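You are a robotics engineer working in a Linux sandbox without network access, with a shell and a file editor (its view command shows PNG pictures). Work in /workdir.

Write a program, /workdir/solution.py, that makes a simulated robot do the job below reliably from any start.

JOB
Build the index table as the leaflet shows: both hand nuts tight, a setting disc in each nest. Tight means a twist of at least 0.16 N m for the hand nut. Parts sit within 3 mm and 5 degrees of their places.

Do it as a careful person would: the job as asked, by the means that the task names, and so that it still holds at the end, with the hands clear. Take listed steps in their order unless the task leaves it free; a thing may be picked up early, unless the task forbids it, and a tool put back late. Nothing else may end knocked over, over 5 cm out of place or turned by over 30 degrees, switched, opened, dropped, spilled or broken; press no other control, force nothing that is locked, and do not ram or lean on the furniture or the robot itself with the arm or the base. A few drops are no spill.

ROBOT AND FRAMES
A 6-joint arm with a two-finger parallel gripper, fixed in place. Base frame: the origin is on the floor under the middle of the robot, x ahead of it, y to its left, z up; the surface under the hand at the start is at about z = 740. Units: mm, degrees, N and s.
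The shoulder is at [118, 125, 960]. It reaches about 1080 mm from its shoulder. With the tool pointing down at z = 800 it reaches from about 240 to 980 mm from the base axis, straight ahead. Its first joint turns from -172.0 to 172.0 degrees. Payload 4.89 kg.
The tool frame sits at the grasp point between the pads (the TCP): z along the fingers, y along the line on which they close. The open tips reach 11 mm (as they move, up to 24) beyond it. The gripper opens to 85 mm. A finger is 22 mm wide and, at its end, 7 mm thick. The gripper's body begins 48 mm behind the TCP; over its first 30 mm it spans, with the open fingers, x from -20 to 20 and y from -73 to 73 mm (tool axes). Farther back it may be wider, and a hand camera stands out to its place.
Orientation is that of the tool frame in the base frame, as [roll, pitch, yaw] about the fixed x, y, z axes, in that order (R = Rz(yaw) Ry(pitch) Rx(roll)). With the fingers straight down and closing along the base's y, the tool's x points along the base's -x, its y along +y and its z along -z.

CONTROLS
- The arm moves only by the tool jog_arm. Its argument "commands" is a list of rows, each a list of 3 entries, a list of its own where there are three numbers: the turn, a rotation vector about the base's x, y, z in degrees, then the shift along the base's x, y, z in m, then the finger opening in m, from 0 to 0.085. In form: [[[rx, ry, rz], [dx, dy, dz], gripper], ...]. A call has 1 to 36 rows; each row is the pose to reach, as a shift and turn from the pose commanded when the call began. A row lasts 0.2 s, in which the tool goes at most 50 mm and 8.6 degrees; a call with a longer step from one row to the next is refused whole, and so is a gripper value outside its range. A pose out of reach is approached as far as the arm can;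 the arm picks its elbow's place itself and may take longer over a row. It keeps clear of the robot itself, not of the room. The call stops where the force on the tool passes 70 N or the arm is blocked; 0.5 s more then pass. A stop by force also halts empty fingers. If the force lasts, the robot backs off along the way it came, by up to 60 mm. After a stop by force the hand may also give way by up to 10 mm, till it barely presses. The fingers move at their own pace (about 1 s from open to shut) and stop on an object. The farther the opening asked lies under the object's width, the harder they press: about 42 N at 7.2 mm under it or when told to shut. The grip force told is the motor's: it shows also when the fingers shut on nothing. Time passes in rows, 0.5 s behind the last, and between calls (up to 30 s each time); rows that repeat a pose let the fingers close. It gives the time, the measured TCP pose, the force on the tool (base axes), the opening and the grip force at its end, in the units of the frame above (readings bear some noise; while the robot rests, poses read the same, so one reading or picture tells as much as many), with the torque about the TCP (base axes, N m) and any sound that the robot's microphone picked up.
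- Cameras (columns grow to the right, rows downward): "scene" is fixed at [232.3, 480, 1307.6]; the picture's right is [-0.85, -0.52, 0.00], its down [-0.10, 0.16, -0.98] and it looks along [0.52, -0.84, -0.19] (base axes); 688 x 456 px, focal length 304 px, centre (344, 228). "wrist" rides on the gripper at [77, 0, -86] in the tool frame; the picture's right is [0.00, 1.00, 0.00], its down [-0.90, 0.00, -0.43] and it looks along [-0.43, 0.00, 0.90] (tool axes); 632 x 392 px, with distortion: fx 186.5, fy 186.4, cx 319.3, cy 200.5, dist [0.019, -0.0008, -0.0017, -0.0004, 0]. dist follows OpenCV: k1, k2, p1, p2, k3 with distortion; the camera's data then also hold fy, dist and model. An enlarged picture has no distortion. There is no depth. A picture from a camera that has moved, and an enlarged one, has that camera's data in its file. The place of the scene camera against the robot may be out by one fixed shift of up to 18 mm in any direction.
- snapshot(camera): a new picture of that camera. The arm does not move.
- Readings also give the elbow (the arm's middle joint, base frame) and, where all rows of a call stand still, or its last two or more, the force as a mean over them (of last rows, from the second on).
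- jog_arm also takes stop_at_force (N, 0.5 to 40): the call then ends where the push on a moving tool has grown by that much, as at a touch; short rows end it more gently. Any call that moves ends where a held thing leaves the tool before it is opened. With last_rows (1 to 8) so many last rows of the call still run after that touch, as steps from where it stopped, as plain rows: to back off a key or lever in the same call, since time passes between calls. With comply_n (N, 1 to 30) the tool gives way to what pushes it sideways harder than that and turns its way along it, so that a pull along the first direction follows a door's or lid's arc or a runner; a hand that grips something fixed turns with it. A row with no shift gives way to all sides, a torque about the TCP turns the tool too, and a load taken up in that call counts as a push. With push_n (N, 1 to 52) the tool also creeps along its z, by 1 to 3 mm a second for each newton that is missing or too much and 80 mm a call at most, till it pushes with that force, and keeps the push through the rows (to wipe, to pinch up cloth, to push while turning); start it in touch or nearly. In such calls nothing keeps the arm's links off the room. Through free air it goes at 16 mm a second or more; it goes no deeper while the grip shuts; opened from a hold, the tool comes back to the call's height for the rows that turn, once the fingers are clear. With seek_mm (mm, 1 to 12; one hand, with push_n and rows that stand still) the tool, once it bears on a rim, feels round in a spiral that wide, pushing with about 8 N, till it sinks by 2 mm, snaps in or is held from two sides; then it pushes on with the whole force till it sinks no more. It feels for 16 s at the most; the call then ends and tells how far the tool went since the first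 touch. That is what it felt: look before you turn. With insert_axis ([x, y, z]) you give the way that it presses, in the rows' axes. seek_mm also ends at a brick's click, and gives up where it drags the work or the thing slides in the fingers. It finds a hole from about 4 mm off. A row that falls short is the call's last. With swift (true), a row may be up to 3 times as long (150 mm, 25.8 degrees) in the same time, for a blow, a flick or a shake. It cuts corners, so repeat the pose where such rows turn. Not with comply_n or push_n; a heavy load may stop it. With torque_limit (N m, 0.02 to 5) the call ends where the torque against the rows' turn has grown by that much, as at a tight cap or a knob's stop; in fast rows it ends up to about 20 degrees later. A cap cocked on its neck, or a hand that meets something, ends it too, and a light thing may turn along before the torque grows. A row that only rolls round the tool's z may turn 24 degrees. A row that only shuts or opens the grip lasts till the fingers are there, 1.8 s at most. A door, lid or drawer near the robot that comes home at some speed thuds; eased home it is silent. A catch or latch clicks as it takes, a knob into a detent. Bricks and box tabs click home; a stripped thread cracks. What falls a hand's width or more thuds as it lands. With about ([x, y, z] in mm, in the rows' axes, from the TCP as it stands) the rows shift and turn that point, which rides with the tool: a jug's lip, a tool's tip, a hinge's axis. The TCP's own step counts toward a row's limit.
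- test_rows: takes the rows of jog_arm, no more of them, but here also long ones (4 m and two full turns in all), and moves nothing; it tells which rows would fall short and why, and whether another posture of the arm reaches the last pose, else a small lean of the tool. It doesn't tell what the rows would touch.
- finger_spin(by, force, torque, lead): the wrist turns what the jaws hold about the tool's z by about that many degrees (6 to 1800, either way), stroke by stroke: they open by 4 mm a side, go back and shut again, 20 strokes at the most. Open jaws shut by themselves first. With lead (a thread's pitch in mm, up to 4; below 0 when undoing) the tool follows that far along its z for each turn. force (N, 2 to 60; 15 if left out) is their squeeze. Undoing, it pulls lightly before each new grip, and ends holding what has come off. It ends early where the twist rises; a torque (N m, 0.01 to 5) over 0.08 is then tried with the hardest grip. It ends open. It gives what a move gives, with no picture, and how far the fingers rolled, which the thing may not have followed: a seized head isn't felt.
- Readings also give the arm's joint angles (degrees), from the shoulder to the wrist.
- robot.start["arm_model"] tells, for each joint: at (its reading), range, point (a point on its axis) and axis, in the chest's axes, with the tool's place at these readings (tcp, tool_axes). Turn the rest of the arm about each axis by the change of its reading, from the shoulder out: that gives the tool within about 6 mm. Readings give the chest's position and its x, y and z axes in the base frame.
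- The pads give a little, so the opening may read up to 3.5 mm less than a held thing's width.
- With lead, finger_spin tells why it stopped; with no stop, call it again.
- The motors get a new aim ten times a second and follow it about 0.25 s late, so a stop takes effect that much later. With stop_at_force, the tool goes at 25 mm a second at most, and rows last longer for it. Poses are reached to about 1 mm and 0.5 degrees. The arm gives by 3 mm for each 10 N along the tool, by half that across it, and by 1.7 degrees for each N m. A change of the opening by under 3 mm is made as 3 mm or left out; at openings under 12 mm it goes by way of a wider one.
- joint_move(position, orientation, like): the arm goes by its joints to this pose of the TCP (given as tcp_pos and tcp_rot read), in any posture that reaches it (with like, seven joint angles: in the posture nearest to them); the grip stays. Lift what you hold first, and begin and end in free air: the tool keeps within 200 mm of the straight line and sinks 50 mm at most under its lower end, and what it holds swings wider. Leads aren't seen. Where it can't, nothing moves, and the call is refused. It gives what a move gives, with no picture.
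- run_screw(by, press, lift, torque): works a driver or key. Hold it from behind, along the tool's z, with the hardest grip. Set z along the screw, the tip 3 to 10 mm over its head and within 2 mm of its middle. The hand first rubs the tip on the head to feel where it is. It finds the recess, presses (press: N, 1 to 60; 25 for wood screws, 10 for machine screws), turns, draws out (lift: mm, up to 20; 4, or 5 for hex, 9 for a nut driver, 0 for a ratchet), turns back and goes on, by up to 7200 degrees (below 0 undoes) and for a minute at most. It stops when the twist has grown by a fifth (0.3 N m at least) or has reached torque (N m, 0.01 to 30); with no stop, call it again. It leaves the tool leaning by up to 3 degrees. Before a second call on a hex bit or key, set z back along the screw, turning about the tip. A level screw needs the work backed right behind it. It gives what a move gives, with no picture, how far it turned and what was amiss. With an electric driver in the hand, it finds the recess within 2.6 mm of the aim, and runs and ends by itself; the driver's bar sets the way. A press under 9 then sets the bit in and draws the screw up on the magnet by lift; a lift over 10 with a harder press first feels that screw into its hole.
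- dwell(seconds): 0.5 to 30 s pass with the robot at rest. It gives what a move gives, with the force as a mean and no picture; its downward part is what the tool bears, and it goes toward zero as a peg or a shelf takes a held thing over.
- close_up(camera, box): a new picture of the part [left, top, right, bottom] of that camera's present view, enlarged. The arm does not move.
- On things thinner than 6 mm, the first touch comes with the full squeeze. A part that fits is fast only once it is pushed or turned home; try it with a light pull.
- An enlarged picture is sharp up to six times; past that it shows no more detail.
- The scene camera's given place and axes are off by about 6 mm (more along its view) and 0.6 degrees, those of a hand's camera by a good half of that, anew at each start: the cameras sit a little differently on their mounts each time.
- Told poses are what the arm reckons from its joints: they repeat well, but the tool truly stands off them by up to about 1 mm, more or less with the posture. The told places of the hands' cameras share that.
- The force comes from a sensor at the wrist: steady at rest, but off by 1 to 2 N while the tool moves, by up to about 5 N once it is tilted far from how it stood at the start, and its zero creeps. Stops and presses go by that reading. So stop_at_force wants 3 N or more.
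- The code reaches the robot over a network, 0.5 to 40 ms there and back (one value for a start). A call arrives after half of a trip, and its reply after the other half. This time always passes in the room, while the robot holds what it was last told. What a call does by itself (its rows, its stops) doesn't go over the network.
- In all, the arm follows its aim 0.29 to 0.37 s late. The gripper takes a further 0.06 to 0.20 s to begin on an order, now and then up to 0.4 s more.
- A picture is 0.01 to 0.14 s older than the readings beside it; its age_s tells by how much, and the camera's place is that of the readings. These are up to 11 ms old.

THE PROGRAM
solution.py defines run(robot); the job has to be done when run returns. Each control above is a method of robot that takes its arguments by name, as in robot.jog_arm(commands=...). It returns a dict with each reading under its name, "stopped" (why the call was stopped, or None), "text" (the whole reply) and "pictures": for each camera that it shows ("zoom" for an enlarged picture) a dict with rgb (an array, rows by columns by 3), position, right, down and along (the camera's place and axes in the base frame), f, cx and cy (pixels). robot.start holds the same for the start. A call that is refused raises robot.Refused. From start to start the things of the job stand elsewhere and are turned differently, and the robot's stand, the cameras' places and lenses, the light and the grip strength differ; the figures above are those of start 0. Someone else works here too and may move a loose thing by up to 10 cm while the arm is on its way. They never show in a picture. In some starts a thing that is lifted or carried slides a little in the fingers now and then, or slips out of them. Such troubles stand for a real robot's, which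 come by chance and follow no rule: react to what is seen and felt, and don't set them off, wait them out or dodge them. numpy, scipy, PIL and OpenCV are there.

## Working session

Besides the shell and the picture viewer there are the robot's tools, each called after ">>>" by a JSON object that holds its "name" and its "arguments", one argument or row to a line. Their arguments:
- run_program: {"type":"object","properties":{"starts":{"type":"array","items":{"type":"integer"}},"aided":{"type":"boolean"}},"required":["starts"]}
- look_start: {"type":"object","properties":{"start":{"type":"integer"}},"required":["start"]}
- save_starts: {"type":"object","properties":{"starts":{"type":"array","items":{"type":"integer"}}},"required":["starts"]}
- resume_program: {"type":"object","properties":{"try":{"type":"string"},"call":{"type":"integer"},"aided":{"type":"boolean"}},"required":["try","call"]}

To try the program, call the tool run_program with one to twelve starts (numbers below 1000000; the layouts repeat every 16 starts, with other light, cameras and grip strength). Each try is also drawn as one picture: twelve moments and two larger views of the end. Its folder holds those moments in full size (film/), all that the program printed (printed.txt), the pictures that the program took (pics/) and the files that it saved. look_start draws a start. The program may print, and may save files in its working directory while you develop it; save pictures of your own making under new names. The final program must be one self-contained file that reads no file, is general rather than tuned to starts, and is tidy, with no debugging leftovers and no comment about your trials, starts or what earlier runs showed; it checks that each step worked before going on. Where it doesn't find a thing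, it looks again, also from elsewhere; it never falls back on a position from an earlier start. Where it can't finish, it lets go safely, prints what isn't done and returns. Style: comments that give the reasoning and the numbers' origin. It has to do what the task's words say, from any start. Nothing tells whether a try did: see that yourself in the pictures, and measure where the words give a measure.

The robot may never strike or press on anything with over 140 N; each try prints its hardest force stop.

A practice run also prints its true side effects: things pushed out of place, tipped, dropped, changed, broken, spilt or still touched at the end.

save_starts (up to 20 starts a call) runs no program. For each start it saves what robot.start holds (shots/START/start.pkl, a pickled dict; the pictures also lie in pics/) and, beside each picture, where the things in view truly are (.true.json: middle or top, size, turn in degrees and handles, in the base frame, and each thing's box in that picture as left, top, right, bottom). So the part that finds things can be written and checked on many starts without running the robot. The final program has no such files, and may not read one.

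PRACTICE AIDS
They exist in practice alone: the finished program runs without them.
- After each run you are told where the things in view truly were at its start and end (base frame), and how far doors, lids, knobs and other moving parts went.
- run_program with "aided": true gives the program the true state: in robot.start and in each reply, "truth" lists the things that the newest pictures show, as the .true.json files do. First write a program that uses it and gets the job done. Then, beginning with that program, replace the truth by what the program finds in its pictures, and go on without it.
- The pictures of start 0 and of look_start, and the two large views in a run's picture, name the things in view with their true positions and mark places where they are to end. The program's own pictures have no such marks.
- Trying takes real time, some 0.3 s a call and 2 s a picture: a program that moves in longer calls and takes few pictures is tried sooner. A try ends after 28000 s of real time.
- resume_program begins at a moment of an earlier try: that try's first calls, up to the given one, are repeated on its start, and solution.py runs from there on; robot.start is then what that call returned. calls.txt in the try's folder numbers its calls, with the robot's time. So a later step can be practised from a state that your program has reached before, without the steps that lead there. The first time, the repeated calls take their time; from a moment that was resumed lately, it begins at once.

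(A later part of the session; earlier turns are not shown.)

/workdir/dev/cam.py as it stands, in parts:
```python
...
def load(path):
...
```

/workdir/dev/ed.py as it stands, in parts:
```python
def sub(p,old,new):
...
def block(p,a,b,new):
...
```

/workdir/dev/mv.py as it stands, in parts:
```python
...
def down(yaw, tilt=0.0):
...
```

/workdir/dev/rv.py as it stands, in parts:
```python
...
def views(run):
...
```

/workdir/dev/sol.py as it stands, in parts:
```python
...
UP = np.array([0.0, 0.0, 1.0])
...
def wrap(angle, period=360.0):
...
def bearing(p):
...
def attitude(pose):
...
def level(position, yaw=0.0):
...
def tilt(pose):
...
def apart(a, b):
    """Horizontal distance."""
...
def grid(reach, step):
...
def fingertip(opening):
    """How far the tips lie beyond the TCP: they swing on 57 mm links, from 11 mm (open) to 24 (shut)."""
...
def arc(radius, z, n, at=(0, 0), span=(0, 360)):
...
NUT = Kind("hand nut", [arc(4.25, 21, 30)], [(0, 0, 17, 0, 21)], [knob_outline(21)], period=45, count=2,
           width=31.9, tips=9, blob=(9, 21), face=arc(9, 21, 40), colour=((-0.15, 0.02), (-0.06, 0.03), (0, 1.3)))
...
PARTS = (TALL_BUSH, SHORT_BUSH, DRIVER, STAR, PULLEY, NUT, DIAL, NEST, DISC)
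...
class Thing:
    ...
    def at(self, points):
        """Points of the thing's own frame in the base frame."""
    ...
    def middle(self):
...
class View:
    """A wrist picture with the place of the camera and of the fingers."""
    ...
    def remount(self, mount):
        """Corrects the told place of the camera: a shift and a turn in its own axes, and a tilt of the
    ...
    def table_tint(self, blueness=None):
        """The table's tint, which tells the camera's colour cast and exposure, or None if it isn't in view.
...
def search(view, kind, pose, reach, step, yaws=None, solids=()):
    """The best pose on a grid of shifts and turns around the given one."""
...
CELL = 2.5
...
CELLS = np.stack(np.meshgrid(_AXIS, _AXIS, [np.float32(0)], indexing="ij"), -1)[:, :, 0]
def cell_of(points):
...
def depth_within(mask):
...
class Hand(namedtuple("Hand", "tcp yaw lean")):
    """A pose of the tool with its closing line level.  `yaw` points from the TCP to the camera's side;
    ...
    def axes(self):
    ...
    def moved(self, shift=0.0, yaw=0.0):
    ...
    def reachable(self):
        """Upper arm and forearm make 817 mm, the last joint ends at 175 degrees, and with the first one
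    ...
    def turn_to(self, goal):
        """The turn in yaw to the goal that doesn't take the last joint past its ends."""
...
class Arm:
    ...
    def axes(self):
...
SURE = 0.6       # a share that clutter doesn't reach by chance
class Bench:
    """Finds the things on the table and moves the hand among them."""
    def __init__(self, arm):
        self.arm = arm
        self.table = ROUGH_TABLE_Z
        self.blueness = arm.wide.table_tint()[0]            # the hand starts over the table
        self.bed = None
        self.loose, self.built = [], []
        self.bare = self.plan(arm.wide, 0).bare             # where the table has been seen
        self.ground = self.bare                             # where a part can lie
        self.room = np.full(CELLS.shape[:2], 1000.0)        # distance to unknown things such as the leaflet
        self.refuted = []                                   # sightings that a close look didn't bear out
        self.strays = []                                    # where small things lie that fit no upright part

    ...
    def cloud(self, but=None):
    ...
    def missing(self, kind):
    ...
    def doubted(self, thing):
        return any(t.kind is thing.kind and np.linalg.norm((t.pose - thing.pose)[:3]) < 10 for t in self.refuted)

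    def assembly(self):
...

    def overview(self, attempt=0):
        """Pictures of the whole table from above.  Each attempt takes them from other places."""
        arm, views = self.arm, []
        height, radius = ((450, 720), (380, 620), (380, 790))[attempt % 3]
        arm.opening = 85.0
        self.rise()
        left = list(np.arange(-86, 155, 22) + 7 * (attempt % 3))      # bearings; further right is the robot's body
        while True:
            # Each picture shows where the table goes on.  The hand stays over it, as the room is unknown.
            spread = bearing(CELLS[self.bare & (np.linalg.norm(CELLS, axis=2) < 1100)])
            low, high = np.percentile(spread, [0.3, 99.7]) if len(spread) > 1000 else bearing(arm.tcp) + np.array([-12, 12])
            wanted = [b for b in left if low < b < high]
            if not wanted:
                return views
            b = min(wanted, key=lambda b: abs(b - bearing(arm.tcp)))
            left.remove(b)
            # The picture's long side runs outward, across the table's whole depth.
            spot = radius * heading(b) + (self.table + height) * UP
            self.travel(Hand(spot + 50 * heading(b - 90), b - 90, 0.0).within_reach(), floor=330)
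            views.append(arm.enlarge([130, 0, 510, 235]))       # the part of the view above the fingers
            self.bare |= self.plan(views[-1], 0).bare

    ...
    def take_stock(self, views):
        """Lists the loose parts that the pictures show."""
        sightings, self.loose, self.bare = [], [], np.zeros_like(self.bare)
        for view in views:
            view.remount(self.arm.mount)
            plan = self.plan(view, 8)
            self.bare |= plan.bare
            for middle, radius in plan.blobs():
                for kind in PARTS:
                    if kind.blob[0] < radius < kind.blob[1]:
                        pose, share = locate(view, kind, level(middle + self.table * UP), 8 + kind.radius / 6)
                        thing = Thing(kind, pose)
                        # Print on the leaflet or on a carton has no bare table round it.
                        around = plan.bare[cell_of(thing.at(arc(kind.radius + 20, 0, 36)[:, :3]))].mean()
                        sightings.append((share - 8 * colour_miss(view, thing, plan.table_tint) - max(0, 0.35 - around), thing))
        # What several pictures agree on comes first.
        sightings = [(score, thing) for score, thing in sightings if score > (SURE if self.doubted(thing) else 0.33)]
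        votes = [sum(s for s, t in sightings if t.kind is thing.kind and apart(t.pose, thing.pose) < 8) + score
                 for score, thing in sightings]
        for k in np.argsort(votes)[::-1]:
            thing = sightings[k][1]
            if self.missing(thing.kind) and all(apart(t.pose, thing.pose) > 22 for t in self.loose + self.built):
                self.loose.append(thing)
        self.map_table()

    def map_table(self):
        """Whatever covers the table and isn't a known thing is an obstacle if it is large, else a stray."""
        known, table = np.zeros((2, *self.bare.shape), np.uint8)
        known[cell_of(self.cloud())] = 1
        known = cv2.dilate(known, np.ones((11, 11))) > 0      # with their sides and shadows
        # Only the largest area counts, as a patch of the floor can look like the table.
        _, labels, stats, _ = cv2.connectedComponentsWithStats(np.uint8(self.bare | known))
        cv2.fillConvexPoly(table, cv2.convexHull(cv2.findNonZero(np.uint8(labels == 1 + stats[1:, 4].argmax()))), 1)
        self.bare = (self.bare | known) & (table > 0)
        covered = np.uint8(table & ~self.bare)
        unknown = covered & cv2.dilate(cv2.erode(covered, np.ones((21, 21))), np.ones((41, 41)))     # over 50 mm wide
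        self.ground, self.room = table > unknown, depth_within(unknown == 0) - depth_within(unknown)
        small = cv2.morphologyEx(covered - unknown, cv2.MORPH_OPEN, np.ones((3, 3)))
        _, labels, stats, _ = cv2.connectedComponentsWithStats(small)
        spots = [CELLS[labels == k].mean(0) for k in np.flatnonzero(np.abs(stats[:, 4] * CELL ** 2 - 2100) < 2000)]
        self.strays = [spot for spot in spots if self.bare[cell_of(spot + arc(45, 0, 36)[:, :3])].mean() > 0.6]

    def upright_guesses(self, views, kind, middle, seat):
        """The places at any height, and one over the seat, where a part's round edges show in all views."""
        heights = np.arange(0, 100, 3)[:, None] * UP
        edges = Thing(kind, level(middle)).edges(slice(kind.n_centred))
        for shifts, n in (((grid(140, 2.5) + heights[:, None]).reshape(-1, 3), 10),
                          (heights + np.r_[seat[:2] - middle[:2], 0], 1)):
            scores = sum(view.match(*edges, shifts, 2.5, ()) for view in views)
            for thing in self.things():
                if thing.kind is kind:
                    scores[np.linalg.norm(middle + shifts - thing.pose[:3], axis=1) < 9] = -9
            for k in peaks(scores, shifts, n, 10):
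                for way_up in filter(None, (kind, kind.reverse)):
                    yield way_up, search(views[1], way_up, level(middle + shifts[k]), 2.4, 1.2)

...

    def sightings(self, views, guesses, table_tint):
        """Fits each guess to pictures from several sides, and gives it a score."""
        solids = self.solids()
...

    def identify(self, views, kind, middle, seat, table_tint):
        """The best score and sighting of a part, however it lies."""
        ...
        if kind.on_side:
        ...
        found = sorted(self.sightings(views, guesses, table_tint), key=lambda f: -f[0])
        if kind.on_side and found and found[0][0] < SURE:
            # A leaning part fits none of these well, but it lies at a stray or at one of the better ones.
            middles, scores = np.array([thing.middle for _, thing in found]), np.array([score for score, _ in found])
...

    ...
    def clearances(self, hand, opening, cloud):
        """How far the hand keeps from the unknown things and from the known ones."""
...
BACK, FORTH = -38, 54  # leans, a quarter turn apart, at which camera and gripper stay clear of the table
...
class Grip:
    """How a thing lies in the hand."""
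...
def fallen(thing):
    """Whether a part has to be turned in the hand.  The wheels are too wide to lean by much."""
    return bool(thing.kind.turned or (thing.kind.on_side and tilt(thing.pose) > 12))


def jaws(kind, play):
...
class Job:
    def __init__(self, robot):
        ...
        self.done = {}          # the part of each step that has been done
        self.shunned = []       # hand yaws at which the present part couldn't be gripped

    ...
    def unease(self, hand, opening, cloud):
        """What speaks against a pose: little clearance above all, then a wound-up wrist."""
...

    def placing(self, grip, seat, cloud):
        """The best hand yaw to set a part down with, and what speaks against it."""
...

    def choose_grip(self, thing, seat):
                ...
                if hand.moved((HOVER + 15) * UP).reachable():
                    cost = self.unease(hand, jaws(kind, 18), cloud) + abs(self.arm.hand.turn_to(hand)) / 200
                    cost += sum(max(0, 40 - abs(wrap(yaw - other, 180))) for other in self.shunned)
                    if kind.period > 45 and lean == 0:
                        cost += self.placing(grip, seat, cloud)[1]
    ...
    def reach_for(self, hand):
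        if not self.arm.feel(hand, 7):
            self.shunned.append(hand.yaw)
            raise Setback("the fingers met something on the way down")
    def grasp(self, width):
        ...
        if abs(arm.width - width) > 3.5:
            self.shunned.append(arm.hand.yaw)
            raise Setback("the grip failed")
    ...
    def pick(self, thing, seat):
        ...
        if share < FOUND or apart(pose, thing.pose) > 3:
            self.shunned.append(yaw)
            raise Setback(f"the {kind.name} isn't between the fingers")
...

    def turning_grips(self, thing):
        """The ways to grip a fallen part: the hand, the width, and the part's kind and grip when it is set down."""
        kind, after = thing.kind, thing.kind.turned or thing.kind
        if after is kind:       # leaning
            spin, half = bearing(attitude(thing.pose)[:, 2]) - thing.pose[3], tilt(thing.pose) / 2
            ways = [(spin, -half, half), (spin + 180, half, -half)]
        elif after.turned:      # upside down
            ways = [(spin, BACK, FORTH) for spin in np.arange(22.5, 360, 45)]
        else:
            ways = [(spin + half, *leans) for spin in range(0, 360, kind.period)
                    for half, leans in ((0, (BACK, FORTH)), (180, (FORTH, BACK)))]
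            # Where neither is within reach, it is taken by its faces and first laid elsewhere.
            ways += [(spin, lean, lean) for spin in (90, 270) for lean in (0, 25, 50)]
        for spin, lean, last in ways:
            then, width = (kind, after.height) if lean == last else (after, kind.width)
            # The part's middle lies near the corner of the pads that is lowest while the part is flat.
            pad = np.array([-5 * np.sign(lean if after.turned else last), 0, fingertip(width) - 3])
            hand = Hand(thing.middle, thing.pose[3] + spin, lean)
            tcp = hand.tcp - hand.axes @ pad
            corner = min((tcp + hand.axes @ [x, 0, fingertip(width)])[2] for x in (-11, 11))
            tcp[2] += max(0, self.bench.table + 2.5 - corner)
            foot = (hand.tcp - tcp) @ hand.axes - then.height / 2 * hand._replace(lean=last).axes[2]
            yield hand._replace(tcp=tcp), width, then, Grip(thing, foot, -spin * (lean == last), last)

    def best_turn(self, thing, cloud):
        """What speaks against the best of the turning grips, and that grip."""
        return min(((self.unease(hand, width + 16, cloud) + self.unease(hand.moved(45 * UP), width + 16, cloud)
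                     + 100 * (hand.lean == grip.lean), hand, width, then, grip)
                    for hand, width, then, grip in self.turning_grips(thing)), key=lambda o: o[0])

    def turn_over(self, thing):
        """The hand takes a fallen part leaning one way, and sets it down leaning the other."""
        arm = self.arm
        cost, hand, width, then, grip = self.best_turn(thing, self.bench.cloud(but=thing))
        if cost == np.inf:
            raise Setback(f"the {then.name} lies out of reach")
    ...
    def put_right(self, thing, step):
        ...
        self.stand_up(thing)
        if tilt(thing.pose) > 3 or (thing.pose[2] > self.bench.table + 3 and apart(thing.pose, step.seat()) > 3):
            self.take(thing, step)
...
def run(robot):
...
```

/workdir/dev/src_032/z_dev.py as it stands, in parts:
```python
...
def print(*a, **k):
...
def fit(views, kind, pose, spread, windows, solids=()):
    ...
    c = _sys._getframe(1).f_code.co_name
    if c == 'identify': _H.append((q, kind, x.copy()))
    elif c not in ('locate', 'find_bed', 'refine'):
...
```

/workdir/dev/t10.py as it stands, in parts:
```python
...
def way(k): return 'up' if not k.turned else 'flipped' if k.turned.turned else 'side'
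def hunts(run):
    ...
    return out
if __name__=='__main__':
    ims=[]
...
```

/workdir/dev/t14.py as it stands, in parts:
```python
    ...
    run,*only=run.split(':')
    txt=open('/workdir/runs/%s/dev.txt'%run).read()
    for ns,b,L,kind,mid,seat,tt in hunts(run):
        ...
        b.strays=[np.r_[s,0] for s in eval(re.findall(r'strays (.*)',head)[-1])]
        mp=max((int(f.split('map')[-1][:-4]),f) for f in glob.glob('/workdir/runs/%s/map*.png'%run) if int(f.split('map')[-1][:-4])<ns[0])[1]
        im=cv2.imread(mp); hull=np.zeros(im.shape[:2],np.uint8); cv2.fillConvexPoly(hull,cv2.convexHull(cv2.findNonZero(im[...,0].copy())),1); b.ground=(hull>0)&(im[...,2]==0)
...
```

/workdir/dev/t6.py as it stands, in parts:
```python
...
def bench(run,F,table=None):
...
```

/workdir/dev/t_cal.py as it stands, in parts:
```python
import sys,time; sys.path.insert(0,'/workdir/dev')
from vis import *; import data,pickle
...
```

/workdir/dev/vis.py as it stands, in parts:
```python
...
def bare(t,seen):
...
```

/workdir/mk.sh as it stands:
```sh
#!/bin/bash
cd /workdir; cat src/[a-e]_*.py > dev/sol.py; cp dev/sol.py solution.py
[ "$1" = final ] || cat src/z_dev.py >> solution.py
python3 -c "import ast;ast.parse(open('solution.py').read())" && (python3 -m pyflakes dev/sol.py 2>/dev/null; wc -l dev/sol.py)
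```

View /tmp/m.png

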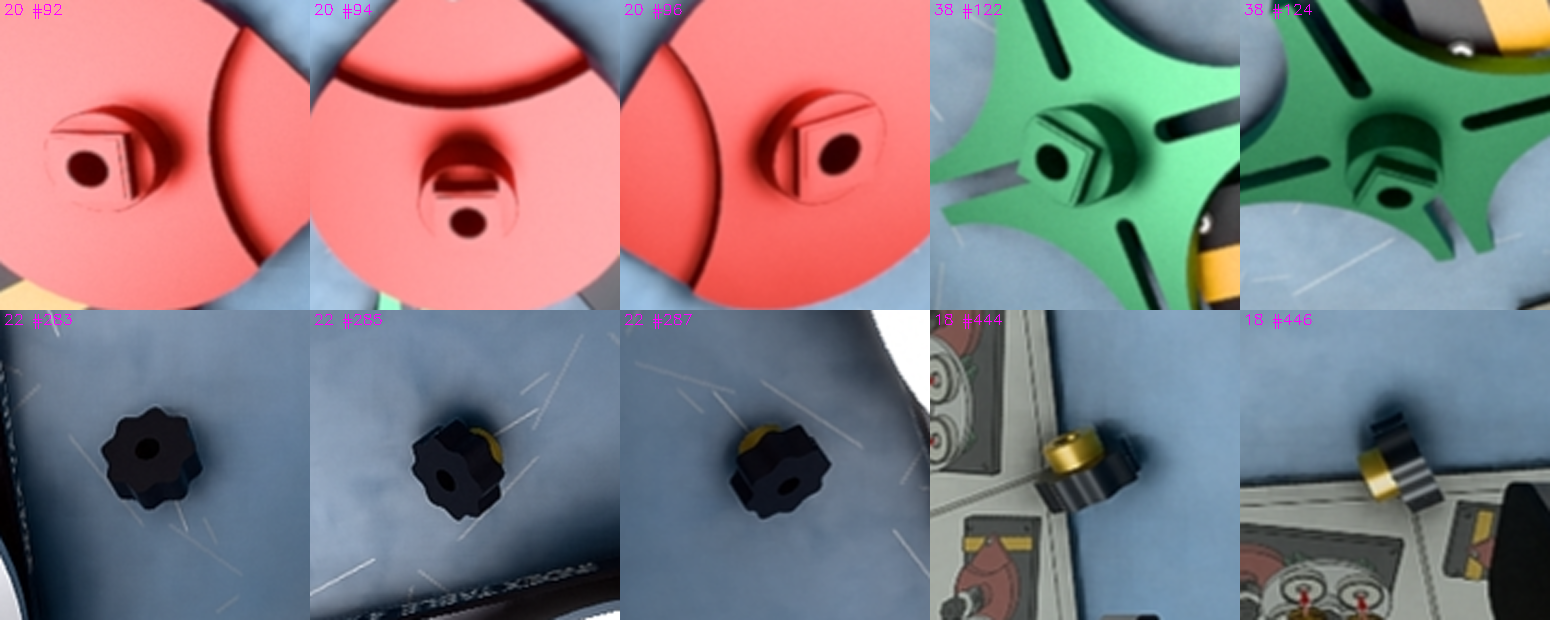

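```bash
cd /workdir; cp -r src dev/src_034; cat dev/ed.py; sed -i "s/if c == 'identify': _H.append/if c == 'sightings': _H.append/" src/z_dev.py
grep -h -B1 "left the fingers" runs/01[5-9]_*/dev.txt runs/02[0-1]_*/dev.txt | grep -v "^--" | sed -E 's/ r=\[[^]]*\]//; s/ +/ /g' | cut -c1-130 | paste - - | cut -c1-200 | head -40
python3 - <<'E'
import cv2,numpy as np
ims=[cv2.imread('/workdir/runs/034_start18/map%d.png'%n)[480:960,0:700][::-1,::-1] for n in (20,154,336,418)]
cv2.imwrite('/tmp/m.png',np.vstack([np.hstack(ims[:2]),np.hstack(ims[2:])]))
E
```

```text
def sub(p,old,new):
    s=open(p).read(); assert s.count(old)==1,(p,old,s.count(old)); open(p,'w').write(s.replace(old,new))
def block(p,a,b,new):
    s=open(p).read(); i=s.index(a); j=s.index(b,i); open(p,'w').write(s[:i]+new+s[j:])
S,V,A,D,J,Z=['/workdir/src/'+n+'.py' for n in ('a_shapes','b_vision','c_arm','d_bench','e_job','z_dev')]
#57 t=96.8 travel<carry n=18 p=[ 271.8 -585. 830.8] y=95.7 l=0.0 e=[-194.1 -53.8 -56.7] F=[-0.5, 1.1, -0.1] T=[-0.17, -0.07, -0.01	>>> driver wheel: the part left the fingers
#379 t=645.0 travel<carry n=30 p=[ 327. -588.9 794.6] y=119.9 l=-0.1 e=[-217.3 -181.9 -67.6] F=[0.0, -0.1, -0.5] T=[0.0, 0.01, -0.	>>> setting disc 3: the part left the fingers
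#83 t=154.7 travel<carry n=22 p=[ 258.5 -641.7 831.4] y=44.5 l=0.0 e=[-204.4 -156.5 -56.4] F=[-0.3, -0.1, 0.0] T=[0.02, -0.06, -0.	>>> driver wheel: the part left the fingers
#149 t=308.8 travel<carry n=20 p=[ 232.9 -577.8 831.1] y=-132.2 l=-0.1 e=[-238.3 -25.9 -57.2] F=[0.2, 0.3, 0.2] T=[-0.07, 0.03, -0	>>> driver wheel: the part left the fingers
#204 t=425.9 travel<carry n=20 p=[ 232.9 -577.2 831.7] y=-132.2 l=0.0 e=[-238.6 -25.7 -56.3] F=[0.3, -0.4, -0.6] T=[0.03, 0.06, -0	>>> driver wheel: the part left the fingers
>>> Not done (the part left the fingers): driver wheel, star wheel, toothed pulley, hand nut on the driver post, dial plate, hand 	#420 t=718.8 travel<carry n=32 p=[ 281.2 -787. 788.9] y=164.9 l=0.2 e
>>> setting disc 4: the part left the fingers	#33 t=62.6 lower<thread_on n=18 p=[ 541. -473.3 847.3] y=130.8 l=0.3 e=[-0.2 0.2 54.9] F=[0.1, 0.8, 1.1] T=[-0.14, 0.05, -0.04] w=
>>> tall bush: the part left the fingers	#388 t=635.9 travel<carry n=33 p=[ 595.1 -584.7 883.4] y=165.3 l=0.0 e=[-44.3 -31.4 21.7] F=[-0.4, -0.7, 0.5] T=[0.08, -0.08, 0.02
>>> setting disc 3: the part left the fingers	#213 t=340.9 travel<carry n=7 p=[ 492.4 -767.9 805.4] y=-19.1 l=10.2 e=[ 1.8 -0.2 3.1] F=[-0.3, 0.3, 0.7] T=[-0.01, -0.04, 0.01] w
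>>> hand nut on the star post: the part left the fingers	#288 t=492.6 travel<carry n=19 p=[ 279.6 -649.2 830.6] y=-132.3 l=-0.2 e=[-137. -176.3 -57. ] F=[-0.7, -0.5, 0.4] T=[0.05, -0.13, 
>>> driver wheel: the part left the fingers	#655 t=1086.0 travel<carry n=33 p=[ 239.7 -581. 788.4] y=127.5 l=-0.2 e=[-241.7 -238.9 -74. ] F=[-0.2, 0.1, 1.7] T=[-0.05, -0.05, 
>>> setting disc 3: the part left the fingers	#384 t=632.7 travel<carry n=28 p=[ 471.2 -612.5 868.2] y=135.3 l=0.1 e=[-63.6 -58.9 5.4] F=[0.5, -0.3, 0.0] T=[0.05, 0.07, -0.02] 
>>> setting disc 2: the part left the fingers	#328 t=534.6 travel<carry n=21 p=[ 616.5 -190.6 788.8] y=135.0 l=0.4 e=[130.1 153.5 -61.4] F=[0.1, 0.1, 0.6] T=[-0.01, 0.0, -0.01]
>>> disc nest 3: the part left the fingers	#424 t=725.5 travel<carry n=17 p=[ 329.8 -786.4 787.9] y=112.3 l=0.0 e=[ -56.9 -177.4 -73.3] F=[0.2, -0.3, -0.5] T=[0.04, 0.02, -0
>>> setting disc 3: the part left the fingers	
```

View /tmp/m.png

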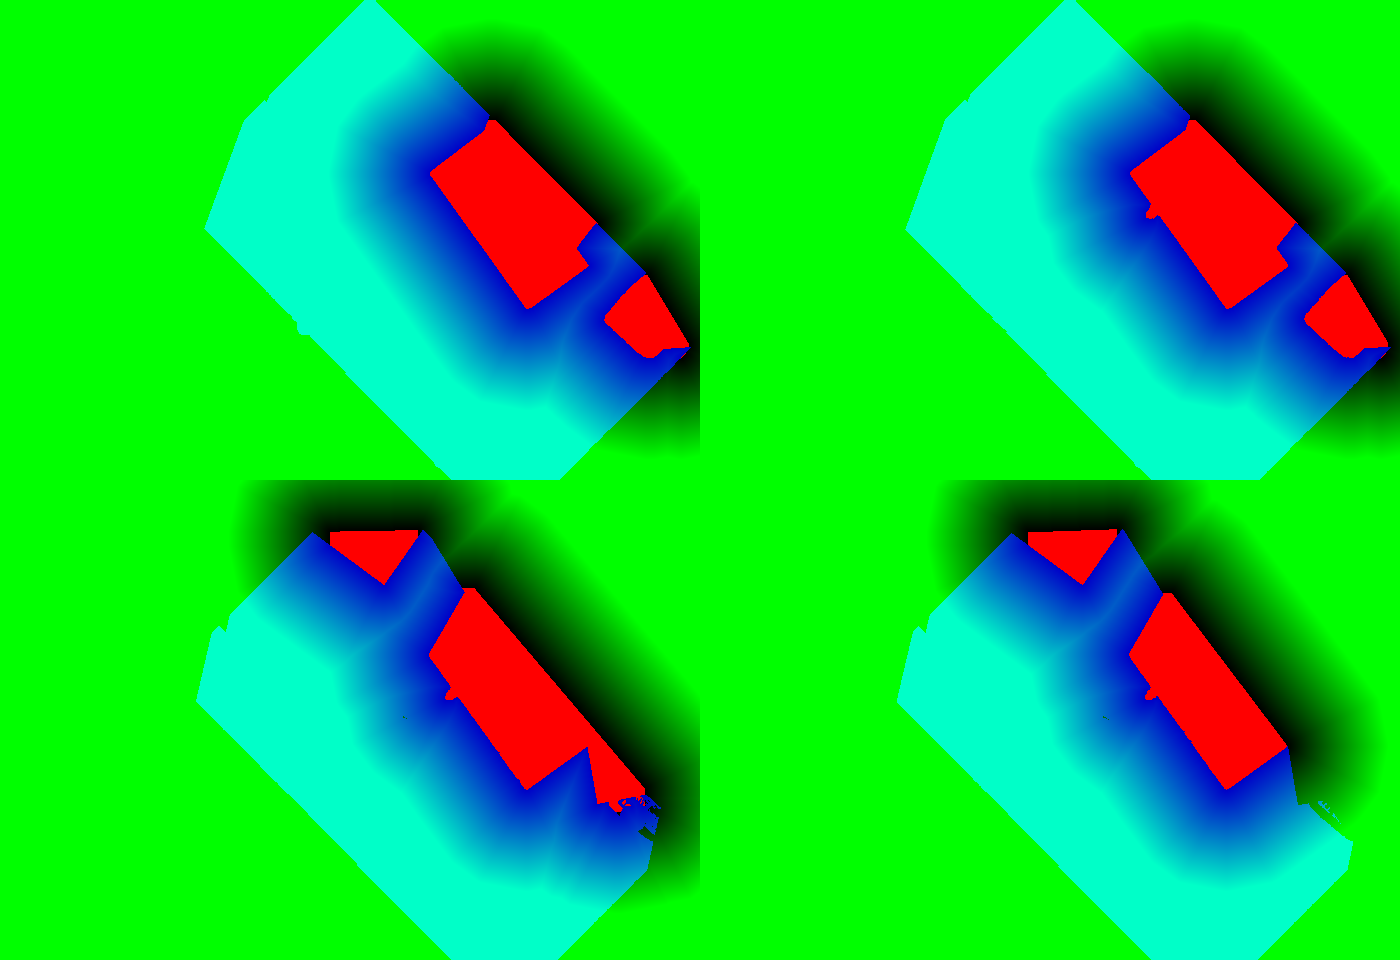

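```bash
cd /workdir; cat > /tmp/e1.py <<'E'
from ed import *
sub(D,'''        self.bare = self.plan(arm.wide, 0).bare             # where the table has been seen
        self.ground = self.bare                             # where a part can lie
''','''        self.bare = self.plan(arm.wide, 0).bare             # where the table has last been seen
        self.ever_bare = np.zeros_like(self.bare)           # where it has been seen since the calibration
        self.ground = self.bare                             # where a part can lie
''')
sub(D,'''        return any(t.kind is thing.kind and np.linalg.norm((t.pose - thing.pose)[:3]) < 10 for t in self.refuted)
''','''        """Whether a sighting has proved wrong before, or is a small one on an unknown thing."""
        return (any(t.kind is thing.kind and np.linalg.norm((t.pose - thing.pose)[:3]) < 10 for t in self.refuted)
                or (thing.kind.radius < 25 and self.room[cell_of(thing.pose)] < 0))
''')
sub(D,'''        sightings, self.loose, self.bare = [], [], np.zeros_like(self.bare)
        for view in views:
            view.remount(self.arm.mount)
            plan = self.plan(view, 8)
            self.bare |= plan.bare
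''','''        sightings, self.loose = [], []
        self.bare, unseen = np.zeros_like(self.bare), np.ones_like(self.bare)
        for view in views:
            view.remount(self.arm.mount)
            plan = self.plan(view, 8)
            self.bare |= plan.bare
            unseen &= ~plan.seen
''')
sub(D,'''                self.loose.append(thing)
        self.map_table()

''','''                self.loose.append(thing)
        self.bare |= unseen & self.ever_bare
        self.map_table()

''')
block(D,'    def map_table(self):','    def upright_guesses','''    def map_table(self):
        """What isn't a known thing is an obstacle if it is large and has always been there, else a stray."""
        known, table = np.zeros((2, *self.bare.shape), np.uint8)
        known[cell_of(self.cloud())] = 1
        self.bare |= cv2.dilate(known, np.ones((11, 11))) > 0      # with their sides and shadows
        # Only the largest area counts, as a patch of the floor can look like the table.
        _, labels, stats, _ = cv2.connectedComponentsWithStats(np.uint8(self.bare | self.ever_bare))
        cv2.fillConvexPoly(table, cv2.convexHull(cv2.findNonZero(np.uint8(labels == 1 + stats[1:, 4].argmax()))), 1)
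        self.bare &= table > 0
        self.ever_bare |= self.bare
        covered = np.uint8(table & ~self.ever_bare)
        unknown = covered & cv2.dilate(cv2.erode(covered, np.ones((21, 21))), np.ones((41, 41)))     # over 50 mm wide
        self.room = depth_within(unknown == 0) - depth_within(unknown)
        self.ground = (table > 0) & (self.room > -12)
        small = cv2.morphologyEx(np.uint8(table & ~self.bare) - unknown, cv2.MORPH_OPEN, np.ones((3, 3)))
        _, labels, stats, _ = cv2.connectedComponentsWithStats(small)
        spots = [CELLS[labels == k].mean(0) for k in np.flatnonzero(np.abs(stats[:, 4] * CELL ** 2 - 2100) < 2000)]
        self.strays = [spot for spot in spots if self.bare[cell_of(spot + arc(45, 0, 36)[:, :3])].mean() > 0.45]

''')
E
PYTHONPATH=dev python3 /tmp/e1.py; ./mk.sh
cat > dev/t15.py <<'E'
# replays all take_stock rounds of a run with the present code
from t10 import *
import re,time
class A: pass
def replay(run,upto=10**9,show=True):
    L,V,F=views(run); H=hunts(run); txt=open('/workdir/runs/%s/dev.txt'%run).read()
    maps=sorted(int(f.split('map')[-1][:-4]) for f in glob.glob('/workdir/runs/%s/map*.png'%run))
    b0=H[0][1]; b=Bench.__new__(Bench); b.arm=A(); b.arm.mount=V[-1][5]; b.table=b0.table; b.bed=b0.bed; b.built=[]; b.loose=[]; b.refuted=[]
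    j=json.load(open(sorted(glob.glob('/workdir/runs/%s/pics/000_wrist.json'%run))[0])); j['rgb']=cv2.imread('/workdir/runs/%s/pics/000_wrist.png'%run)[:,:,::-1].copy()
    b.blueness=View(j,np.zeros(3),np.eye(3),85,np.zeros(8)).table_tint()[0]
    b.bare=np.zeros(CELLS.shape[:2],bool); b.ever_bare=b.bare.copy(); b.room=np.full(CELLS.shape[:2],1000.); last=0; ims=[]
    for m in maps:
        if m>upto: break
        ns=[v[0] for v in V if last<v[0]<=m and v[1].startswith('overview')]; last=m
        nxt=[h for h in H if h[0][0]>m]
        if nxt and m!=maps[0] and nxt[0][0][0]-m<12:
            b.bed=nxt[0][1].bed; b.built=[t for t in nxt[0][1].loose if t.pose[2]>b.table+10 and apart(t.pose,b.bed.pose)<150]
        elif m!=maps[0]: continue
        b.take_stock([L[n] for n in ns])
        if show: print(run[-2:],m,'missing',[k.name for k in PARTS if b.missing(k)],'nuts',[t.pose[:2].round().tolist() for t in b.loose if t.kind is NUT],'strays',[s[:2].round().tolist() for s in b.strays],flush=True)
    return b
if __name__=='__main__':
    for a in sys.argv[1:]:
        run,*only=a.split(':')
        if not only: replay(run); continue
        for ns,b0,L,kind,mid,seat,tt in hunts(run):
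            if str(ns[0]) in only:
                b=replay(run,ns[0],False); b.loose=[t for t in b.loose if t.kind.name!=kind.name]; t0=time.time()
                s,t=b.identify([L[n] for n in ns],kind,mid,seat,tt)
                print(run[-2:],ns[0],kind.name,'%.2f'%s,way(t.kind),(t.pose-level(b.table*UP)).round(),'mid',t.middle.round(),'%.0fs'%(time.time()-t0),flush=True)
E
cd dev; (python3 t15.py 034_start18 034_start22 2>&1 | cut -c1-250) & python3 t15.py 034_start20:92:124:172 034_start38:122:130:138 2>&1 | cut -c1-250; wait
```

```text
1685 dev/sol.py
18 20 missing [] nuts [[57.0, -566.0], [578.0, -565.0]] strays [[305.0, -269.0], [442.0, -137.0]]
18 154 missing ['hand nut'] nuts [[57.0, -567.0]] strays [[666.0, -580.0]]
18 312 missing ['hand nut'] nuts [] strays [[357.0, -218.0], [510.0, -68.0], [665.0, -580.0]]
18 353 missing ['hand nut'] nuts [] strays [[356.0, -218.0], [512.0, -67.0], [665.0, -580.0]]
18 394 missing ['hand nut'] nuts [] strays [[356.0, -218.0], [513.0, -65.0], [665.0, -580.0]]
18 418 missing ['hand nut'] nuts [] strays [[352.0, -1027.0], [352.0, -1129.0], [663.0, -579.0]]
18 442 missing ['hand nut'] nuts [] strays [[10.0, -570.0], [664.0, -581.0]]
22 20 missing [] nuts [[433.0, -358.0], [116.0, -664.0]] strays [[1029.0, -568.0]]
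22 265 missing [] nuts [[427.0, -397.0]] strays []
22 305 missing [] nuts [[426.0, -398.0]] strays []
22 330 missing [] nuts [[427.0, -398.0]] strays []
22 354 missing [] nuts [[426.0, -398.0]] strays []
22 387 missing [] nuts [[425.0, -398.0]] strays []
22 411 missing [] nuts [[427.0, -399.0]] strays []
22 436 missing [] nuts [[428.0, -398.0]] strays []
22 460 missing [] nuts [[428.0, -398.0]] strays []
22 484 missing [] nuts [[426.0, -398.0]] strays []
22 508 missing [] nuts [[426.0, -398.0]] strays []
22 533 missing [] nuts [[428.0, -397.0]] strays []
20 92 driver wheel 0.66 up [ 322. -553.   10.  109.   -5.   -9.] mid [ 318. -551.  769.] 6s
20 124 driver wheel 0.42 up [ 321. -553.    9.   78.   -5.  -10.] mid [ 318. -552.  769.] 6s
20 172 driver wheel 0.55 up [ 320. -554.    8.  109.   -4.   -9.] mid [ 317. -552.  768.] 6s
38 122 star wheel 0.34 up [ 435. -680.   14.   89.    8.   -0.] mid [ 435. -682.  770.] 4s
38 130 star wheel 0.33 up [ 434. -680.   15.   88.    7.    1.] mid [ 435. -682.  771.] 4s
38 138 star wheel 0.68 up [ 436. -680.   11.    0.   11.   -0.] mid [ 436. -683.  766.] 4s
```

```bash
cd /workdir; cat > /tmp/e2.py <<'E'
from ed import *
sub(D,'''    def sightings(self, views, guesses, table_tint):''','''    def rocked_guesses(self, views, wheel):
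        """A wheel's bore shows however it leans, so other tilts are tried about that."""
        top = wheel.kind.height * UP
        for slant in grid(24, 8):
            thing = Thing(wheel.kind, np.r_[0, 0, 0, wheel.pose[3], slant[:2]])
            thing.pose[:3] = wheel.at(top) - thing.at(top)
            yield wheel.kind, search(views[1], wheel.kind, thing.pose, 2.4, 1.2)

    def sightings(self, views, guesses, table_tint):''')
sub(D,'''        if kind.on_side and found and found[0][0] < SURE:
''','''        if found and not kind.on_side:
            found += self.sightings(views, self.rocked_guesses(views, found[0][1]), table_tint)
        elif found and found[0][0] < SURE:
''')
sub(J,'''    """Whether a part has to be turned in the hand.  The wheels are too wide to lean by much."""
    return bool(thing.kind.turned or (thing.kind.on_side and tilt(thing.pose) > 12))
''','''    """Whether a part has to be turned in the hand.  A small one rights itself from a slight lean."""
    return bool(thing.kind.turned) or tilt(thing.pose) > (12 if thing.kind.on_side else 3)
''')
block(J,'    def turning_grips(self, thing):','    def turn_over','''    def turning_grips(self, thing):
        """The ways to grip a fallen part: the hand, the width, and the part's kind and grip when it is set down."""
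        kind, after = thing.kind, thing.kind.turned or thing.kind
        if after is kind:       # leaning; a wheel's hub can only be gripped along its axis
            spin, angle = bearing(attitude(thing.pose)[:, 2]) - thing.pose[3], tilt(thing.pose)
            ways = [(spin + half, way * first, way * (first - angle)) for half, way in ((0, -1), (180, 1))
                    for first in (np.arange(angle, -1, -6) if kind.on_side else [angle])]
        elif after.turned:      # upside down
            ways = [(spin, BACK, FORTH) for spin in np.arange(22.5, 360, 45)]
        else:
            ways = [(spin + half, *leans) for spin in range(0, 360, kind.period)
                    for half, leans in ((0, (BACK, FORTH)), (180, (FORTH, BACK)))]
            # Where neither is within reach, it is taken by its faces and first laid elsewhere.
            ways += [(spin, lean, lean) for spin in (90, 270) for lean in (0, 25, 50)]
        for spin, lean, last in ways:
            then, width = (kind, after.height) if lean == last else (after, kind.width)
            # The pads meet a small part at its middle, near their corner that is lowest while the part is flat.
            over = 0 if after.on_side or after.turned else kind.tips + 3 - kind.height / 2
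            pad = np.array([-5 * np.sign(lean if after.turned else last), 0, fingertip(width) - 3 + over])
            hand = Hand(thing.middle, thing.pose[3] + spin, lean)
            tcp = hand.tcp - hand.axes @ pad
            corner = min((tcp + hand.axes @ [x, 0, fingertip(width)])[2] for x in (-11, 11))
            tcp[2] += max(0, self.bench.table + 2.5 - corner)
            foot = (hand.tcp - tcp) @ hand.axes - then.height / 2 * hand._replace(lean=last).axes[2]
            if min(lean, last) >= BACK:
                yield hand._replace(tcp=tcp), width, then, Grip(thing, foot, -spin * (then is kind), last)

    def best_turn(self, thing, cloud):
        """What speaks against the best of the turning grips, and that grip."""
        return min(((self.unease(hand, width + 16, cloud) + self.unease(hand.moved(45 * UP), width + 16, cloud)
                     + self.dislike(hand) + 100 * (hand.lean == grip.lean) + abs(hand.lean + grip.lean) / 5,
                     hand, width, then, grip)
                    for hand, width, then, grip in self.turning_grips(thing)), key=lambda o: o[0])

''')
sub(J,'''        self.shunned = []       # hand yaws at which the present part couldn't be gripped''','''        self.shunned = []       # hand poses in which the present part couldn't be gripped''')
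sub(J,'''    def placing(self, grip, seat, cloud):''','''    def dislike(self, hand):
        """Speaks against grips much like one that has failed: those whose fingers stand in the same places."""
        return sum(max(0, 40 - abs(wrap(hand.yaw - other.yaw, 180)) - 115 * np.linalg.norm((hand.axes - other.axes)[:, 2]))
                   for other in self.shunned)

    def placing(self, grip, seat, cloud):''')
sub(J,'''                    cost = self.unease(hand, jaws(kind, 18), cloud) + abs(self.arm.hand.turn_to(hand)) / 200
                    cost += sum(max(0, 40 - abs(wrap(yaw - other, 180))) for other in self.shunned)
''','''                    cost = self.unease(hand, jaws(kind, 18), cloud) + self.dislike(hand)
                    cost += abs(self.arm.hand.turn_to(hand)) / 200
''')
sub(J,'self.shunned.append(hand.yaw)','self.shunned.append(hand)')
sub(J,'self.shunned.append(arm.hand.yaw)','self.shunned.append(arm.hand)')
sub(J,'self.shunned.append(yaw)','self.shunned.append(hand)')
sub(J,'''        if tilt(thing.pose) > 3 or (thing.pose[2] > self.bench.table + 3 and apart(thing.pose, step.seat()) > 3):''','''        if tilt(thing.pose) > 3 or (thing.pose[2] > self.bench.table + 3 and apart(thing.pose, step.seat()) > 3):''')
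E
PYTHONPATH=dev python3 /tmp/e2.py; ./mk.sh; cd dev; python3 t15.py 034_start20:92:124:172 2>&1 | cut -c1-250 &  python3 t15.py 034_start38:122:130:138 2>&1 | cut -c1-250; wait
cat > /tmp/t.py <<'E'
import sys; sys.path.insert(0,'/workdir/dev')
from t15 import *
b=replay('034_start22',283,False); b.loose=[t for t in b.loose if t.kind is not NUT]
t=Thing(NUT,np.array([435.6,-384.78,746.12,35.7,41.24,-25.61])); j=Job.__new__(Job); j.bench=b; j.shunned=[]
cl=b.cloud()
print([(x.kind.name,x.pose[:3].round()) for x in b.built])
for hand,w,then,g in j.turning_grips(t): print(hand.tcp,round(hand.yaw),round(hand.lean),round(g.lean),hand.reachable(),np.round(b.clearances(hand,w+16,cl)),round(j.unease(hand,w+16,cl),1))
print(j.best_turn(t,cl)[:2])
E
python3 /tmp/t.py
```

```text
1704 dev/sol.py
38 122 star wheel 0.71 up [ 437. -679.   11.  180.   11.   -0.] mid [ 437. -682.  767.] 13s
38 130 star wheel 0.70 up [ 437. -679.   11.   90.   11.   -0.] mid [ 437. -683.  767.] 13s
38 138 star wheel 0.69 up [ 436. -680.   11.    0.   11.   -0.] mid [ 436. -683.  767.] 12s
20 92 driver wheel 0.67 up [ 322. -553.   10.  469.   -5.   -9.] mid [ 319. -552.  769.] 20s
20 124 driver wheel 0.58 up [ 321. -553.   10.  109.   -5.  -10.] mid [ 318. -552.  769.] 19s
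20 172 driver wheel 0.60 up [ 320. -553.    9.  469.   -4.   -9.] mid [ 318. -552.  769.] 20s
[('tall bush', array([ 542., -460.,  758.])), ('short bush', array([ 465., -532.,  758.])), ('driver wheel', array([ 465., -532.,  768.])), ('star wheel', array([ 542., -460.,  774.])), ('toothed pulley', array([ 465., -532.,  799.])), ('hand nut', array([ 465., -532.,  819.])), ('dial plate', array([ 542., -460.,  798.]))]
[ 422.96 -405.14  768.69] -122 -37 12 True [227.  -1.] 67.2
[ 423.74 -403.88  769.08] -122 -31 18 True [234.  -3.] 74.1
[ 424.6  -402.49  769.44] -122 -25 24 True [239.  -3.] 75.5
[ 425.54 -400.97  770.71] -122 -19 30 True [245.  -2.] 68.9
[ 426.55 -399.35  771.78] -122 -13 36 True [250.  -0.] 60.8
[ 427.61 -397.65  772.65] -122 -7 42 True [257.  -1.] 63.2
[ 428.71 -395.88  773.3 ] -122 -1 48 True [262.  -1.] 64.2
[ 423.43 -404.38  767.09] 58 49 0 True [220.   1.] 49.3
[ 422.27 -406.25  768.02] 58 43 -6 True [224.   0.] 55.0
[ 422.96 -405.14  768.69] 58 37 -12 True [227.  -1.] 64.7
[ 423.74 -403.88  769.08] 58 31 -18 True [234.  -3.] 71.8
[ 424.6  -402.49  769.44] 58 25 -24 True [239.  -3.] 73.4
[ 425.54 -400.97  770.71] 58 19 -30 True [245.  -2.] 67.0
[ 426.55 -399.35  771.78] 58 13 -36 True [250.  -0.] 59.0
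(np.float64(74.30650036597855), Hand(tcp=array([ 423.43, -404.38,  767.09]), yaw=np.float64(58.159759092773314), lean=np.float64(48.5449245544784)))
```

```bash
cd /workdir; awk 'length>120{print FILENAME":"FNR": "length}' src/[a-e]*.py | tr '\n' ' '; echo; cat dev/x_turn.py; tail -3 runs/034_start20/solution.py; python3 -m pyflakes --version
```

```text
src/a_shapes.py:145: 125 src/a_shapes.py:164: 128 src/a_shapes.py:168: 124 src/a_shapes.py:179: 124 src/c_arm.py:144: 126 src/d_bench.py:41: 121 src/d_bench.py:59: 122 src/d_bench.py:82: 124 src/d_bench.py:110: 127 src/d_bench.py:137: 128 src/d_bench.py:201: 123 src/d_bench.py:229: 121 src/d_bench.py:234: 121 src/d_bench.py:356: 123 src/d_bench.py:358: 125 src/e_job.py:87: 123 src/e_job.py:482: 126 src/e_job.py:581: 131 src/e_job.py:618: 129 

# ---- fault injection: drags the driver round after keying the pulley
_k0 = Job.key_pulley
def _key(self, seat, gap):
    _k0(self, seat, gap)
    if _RNG[0].random() < 0.5:
        way = 1 if self.arm.hand.posture()[2] > 0 else -1
        print('injected driver turn'); self.arm.follow([self.arm.hand.moved(yaw=way * 80)], turn_step=3)
Job.key_pulley = _key
        print('injected driver turn'); self.arm.follow([self.arm.hand.moved(yaw=way * 80)], turn_step=3)
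Job.key_pulley = _key
_P = {k: 0.15 for k in _P}; _P['hand nut'] = 0.8; _P['setting disc'] = 0.4; _P['disc nest'] = 0.3
python3.13: No module named pyflakes
```

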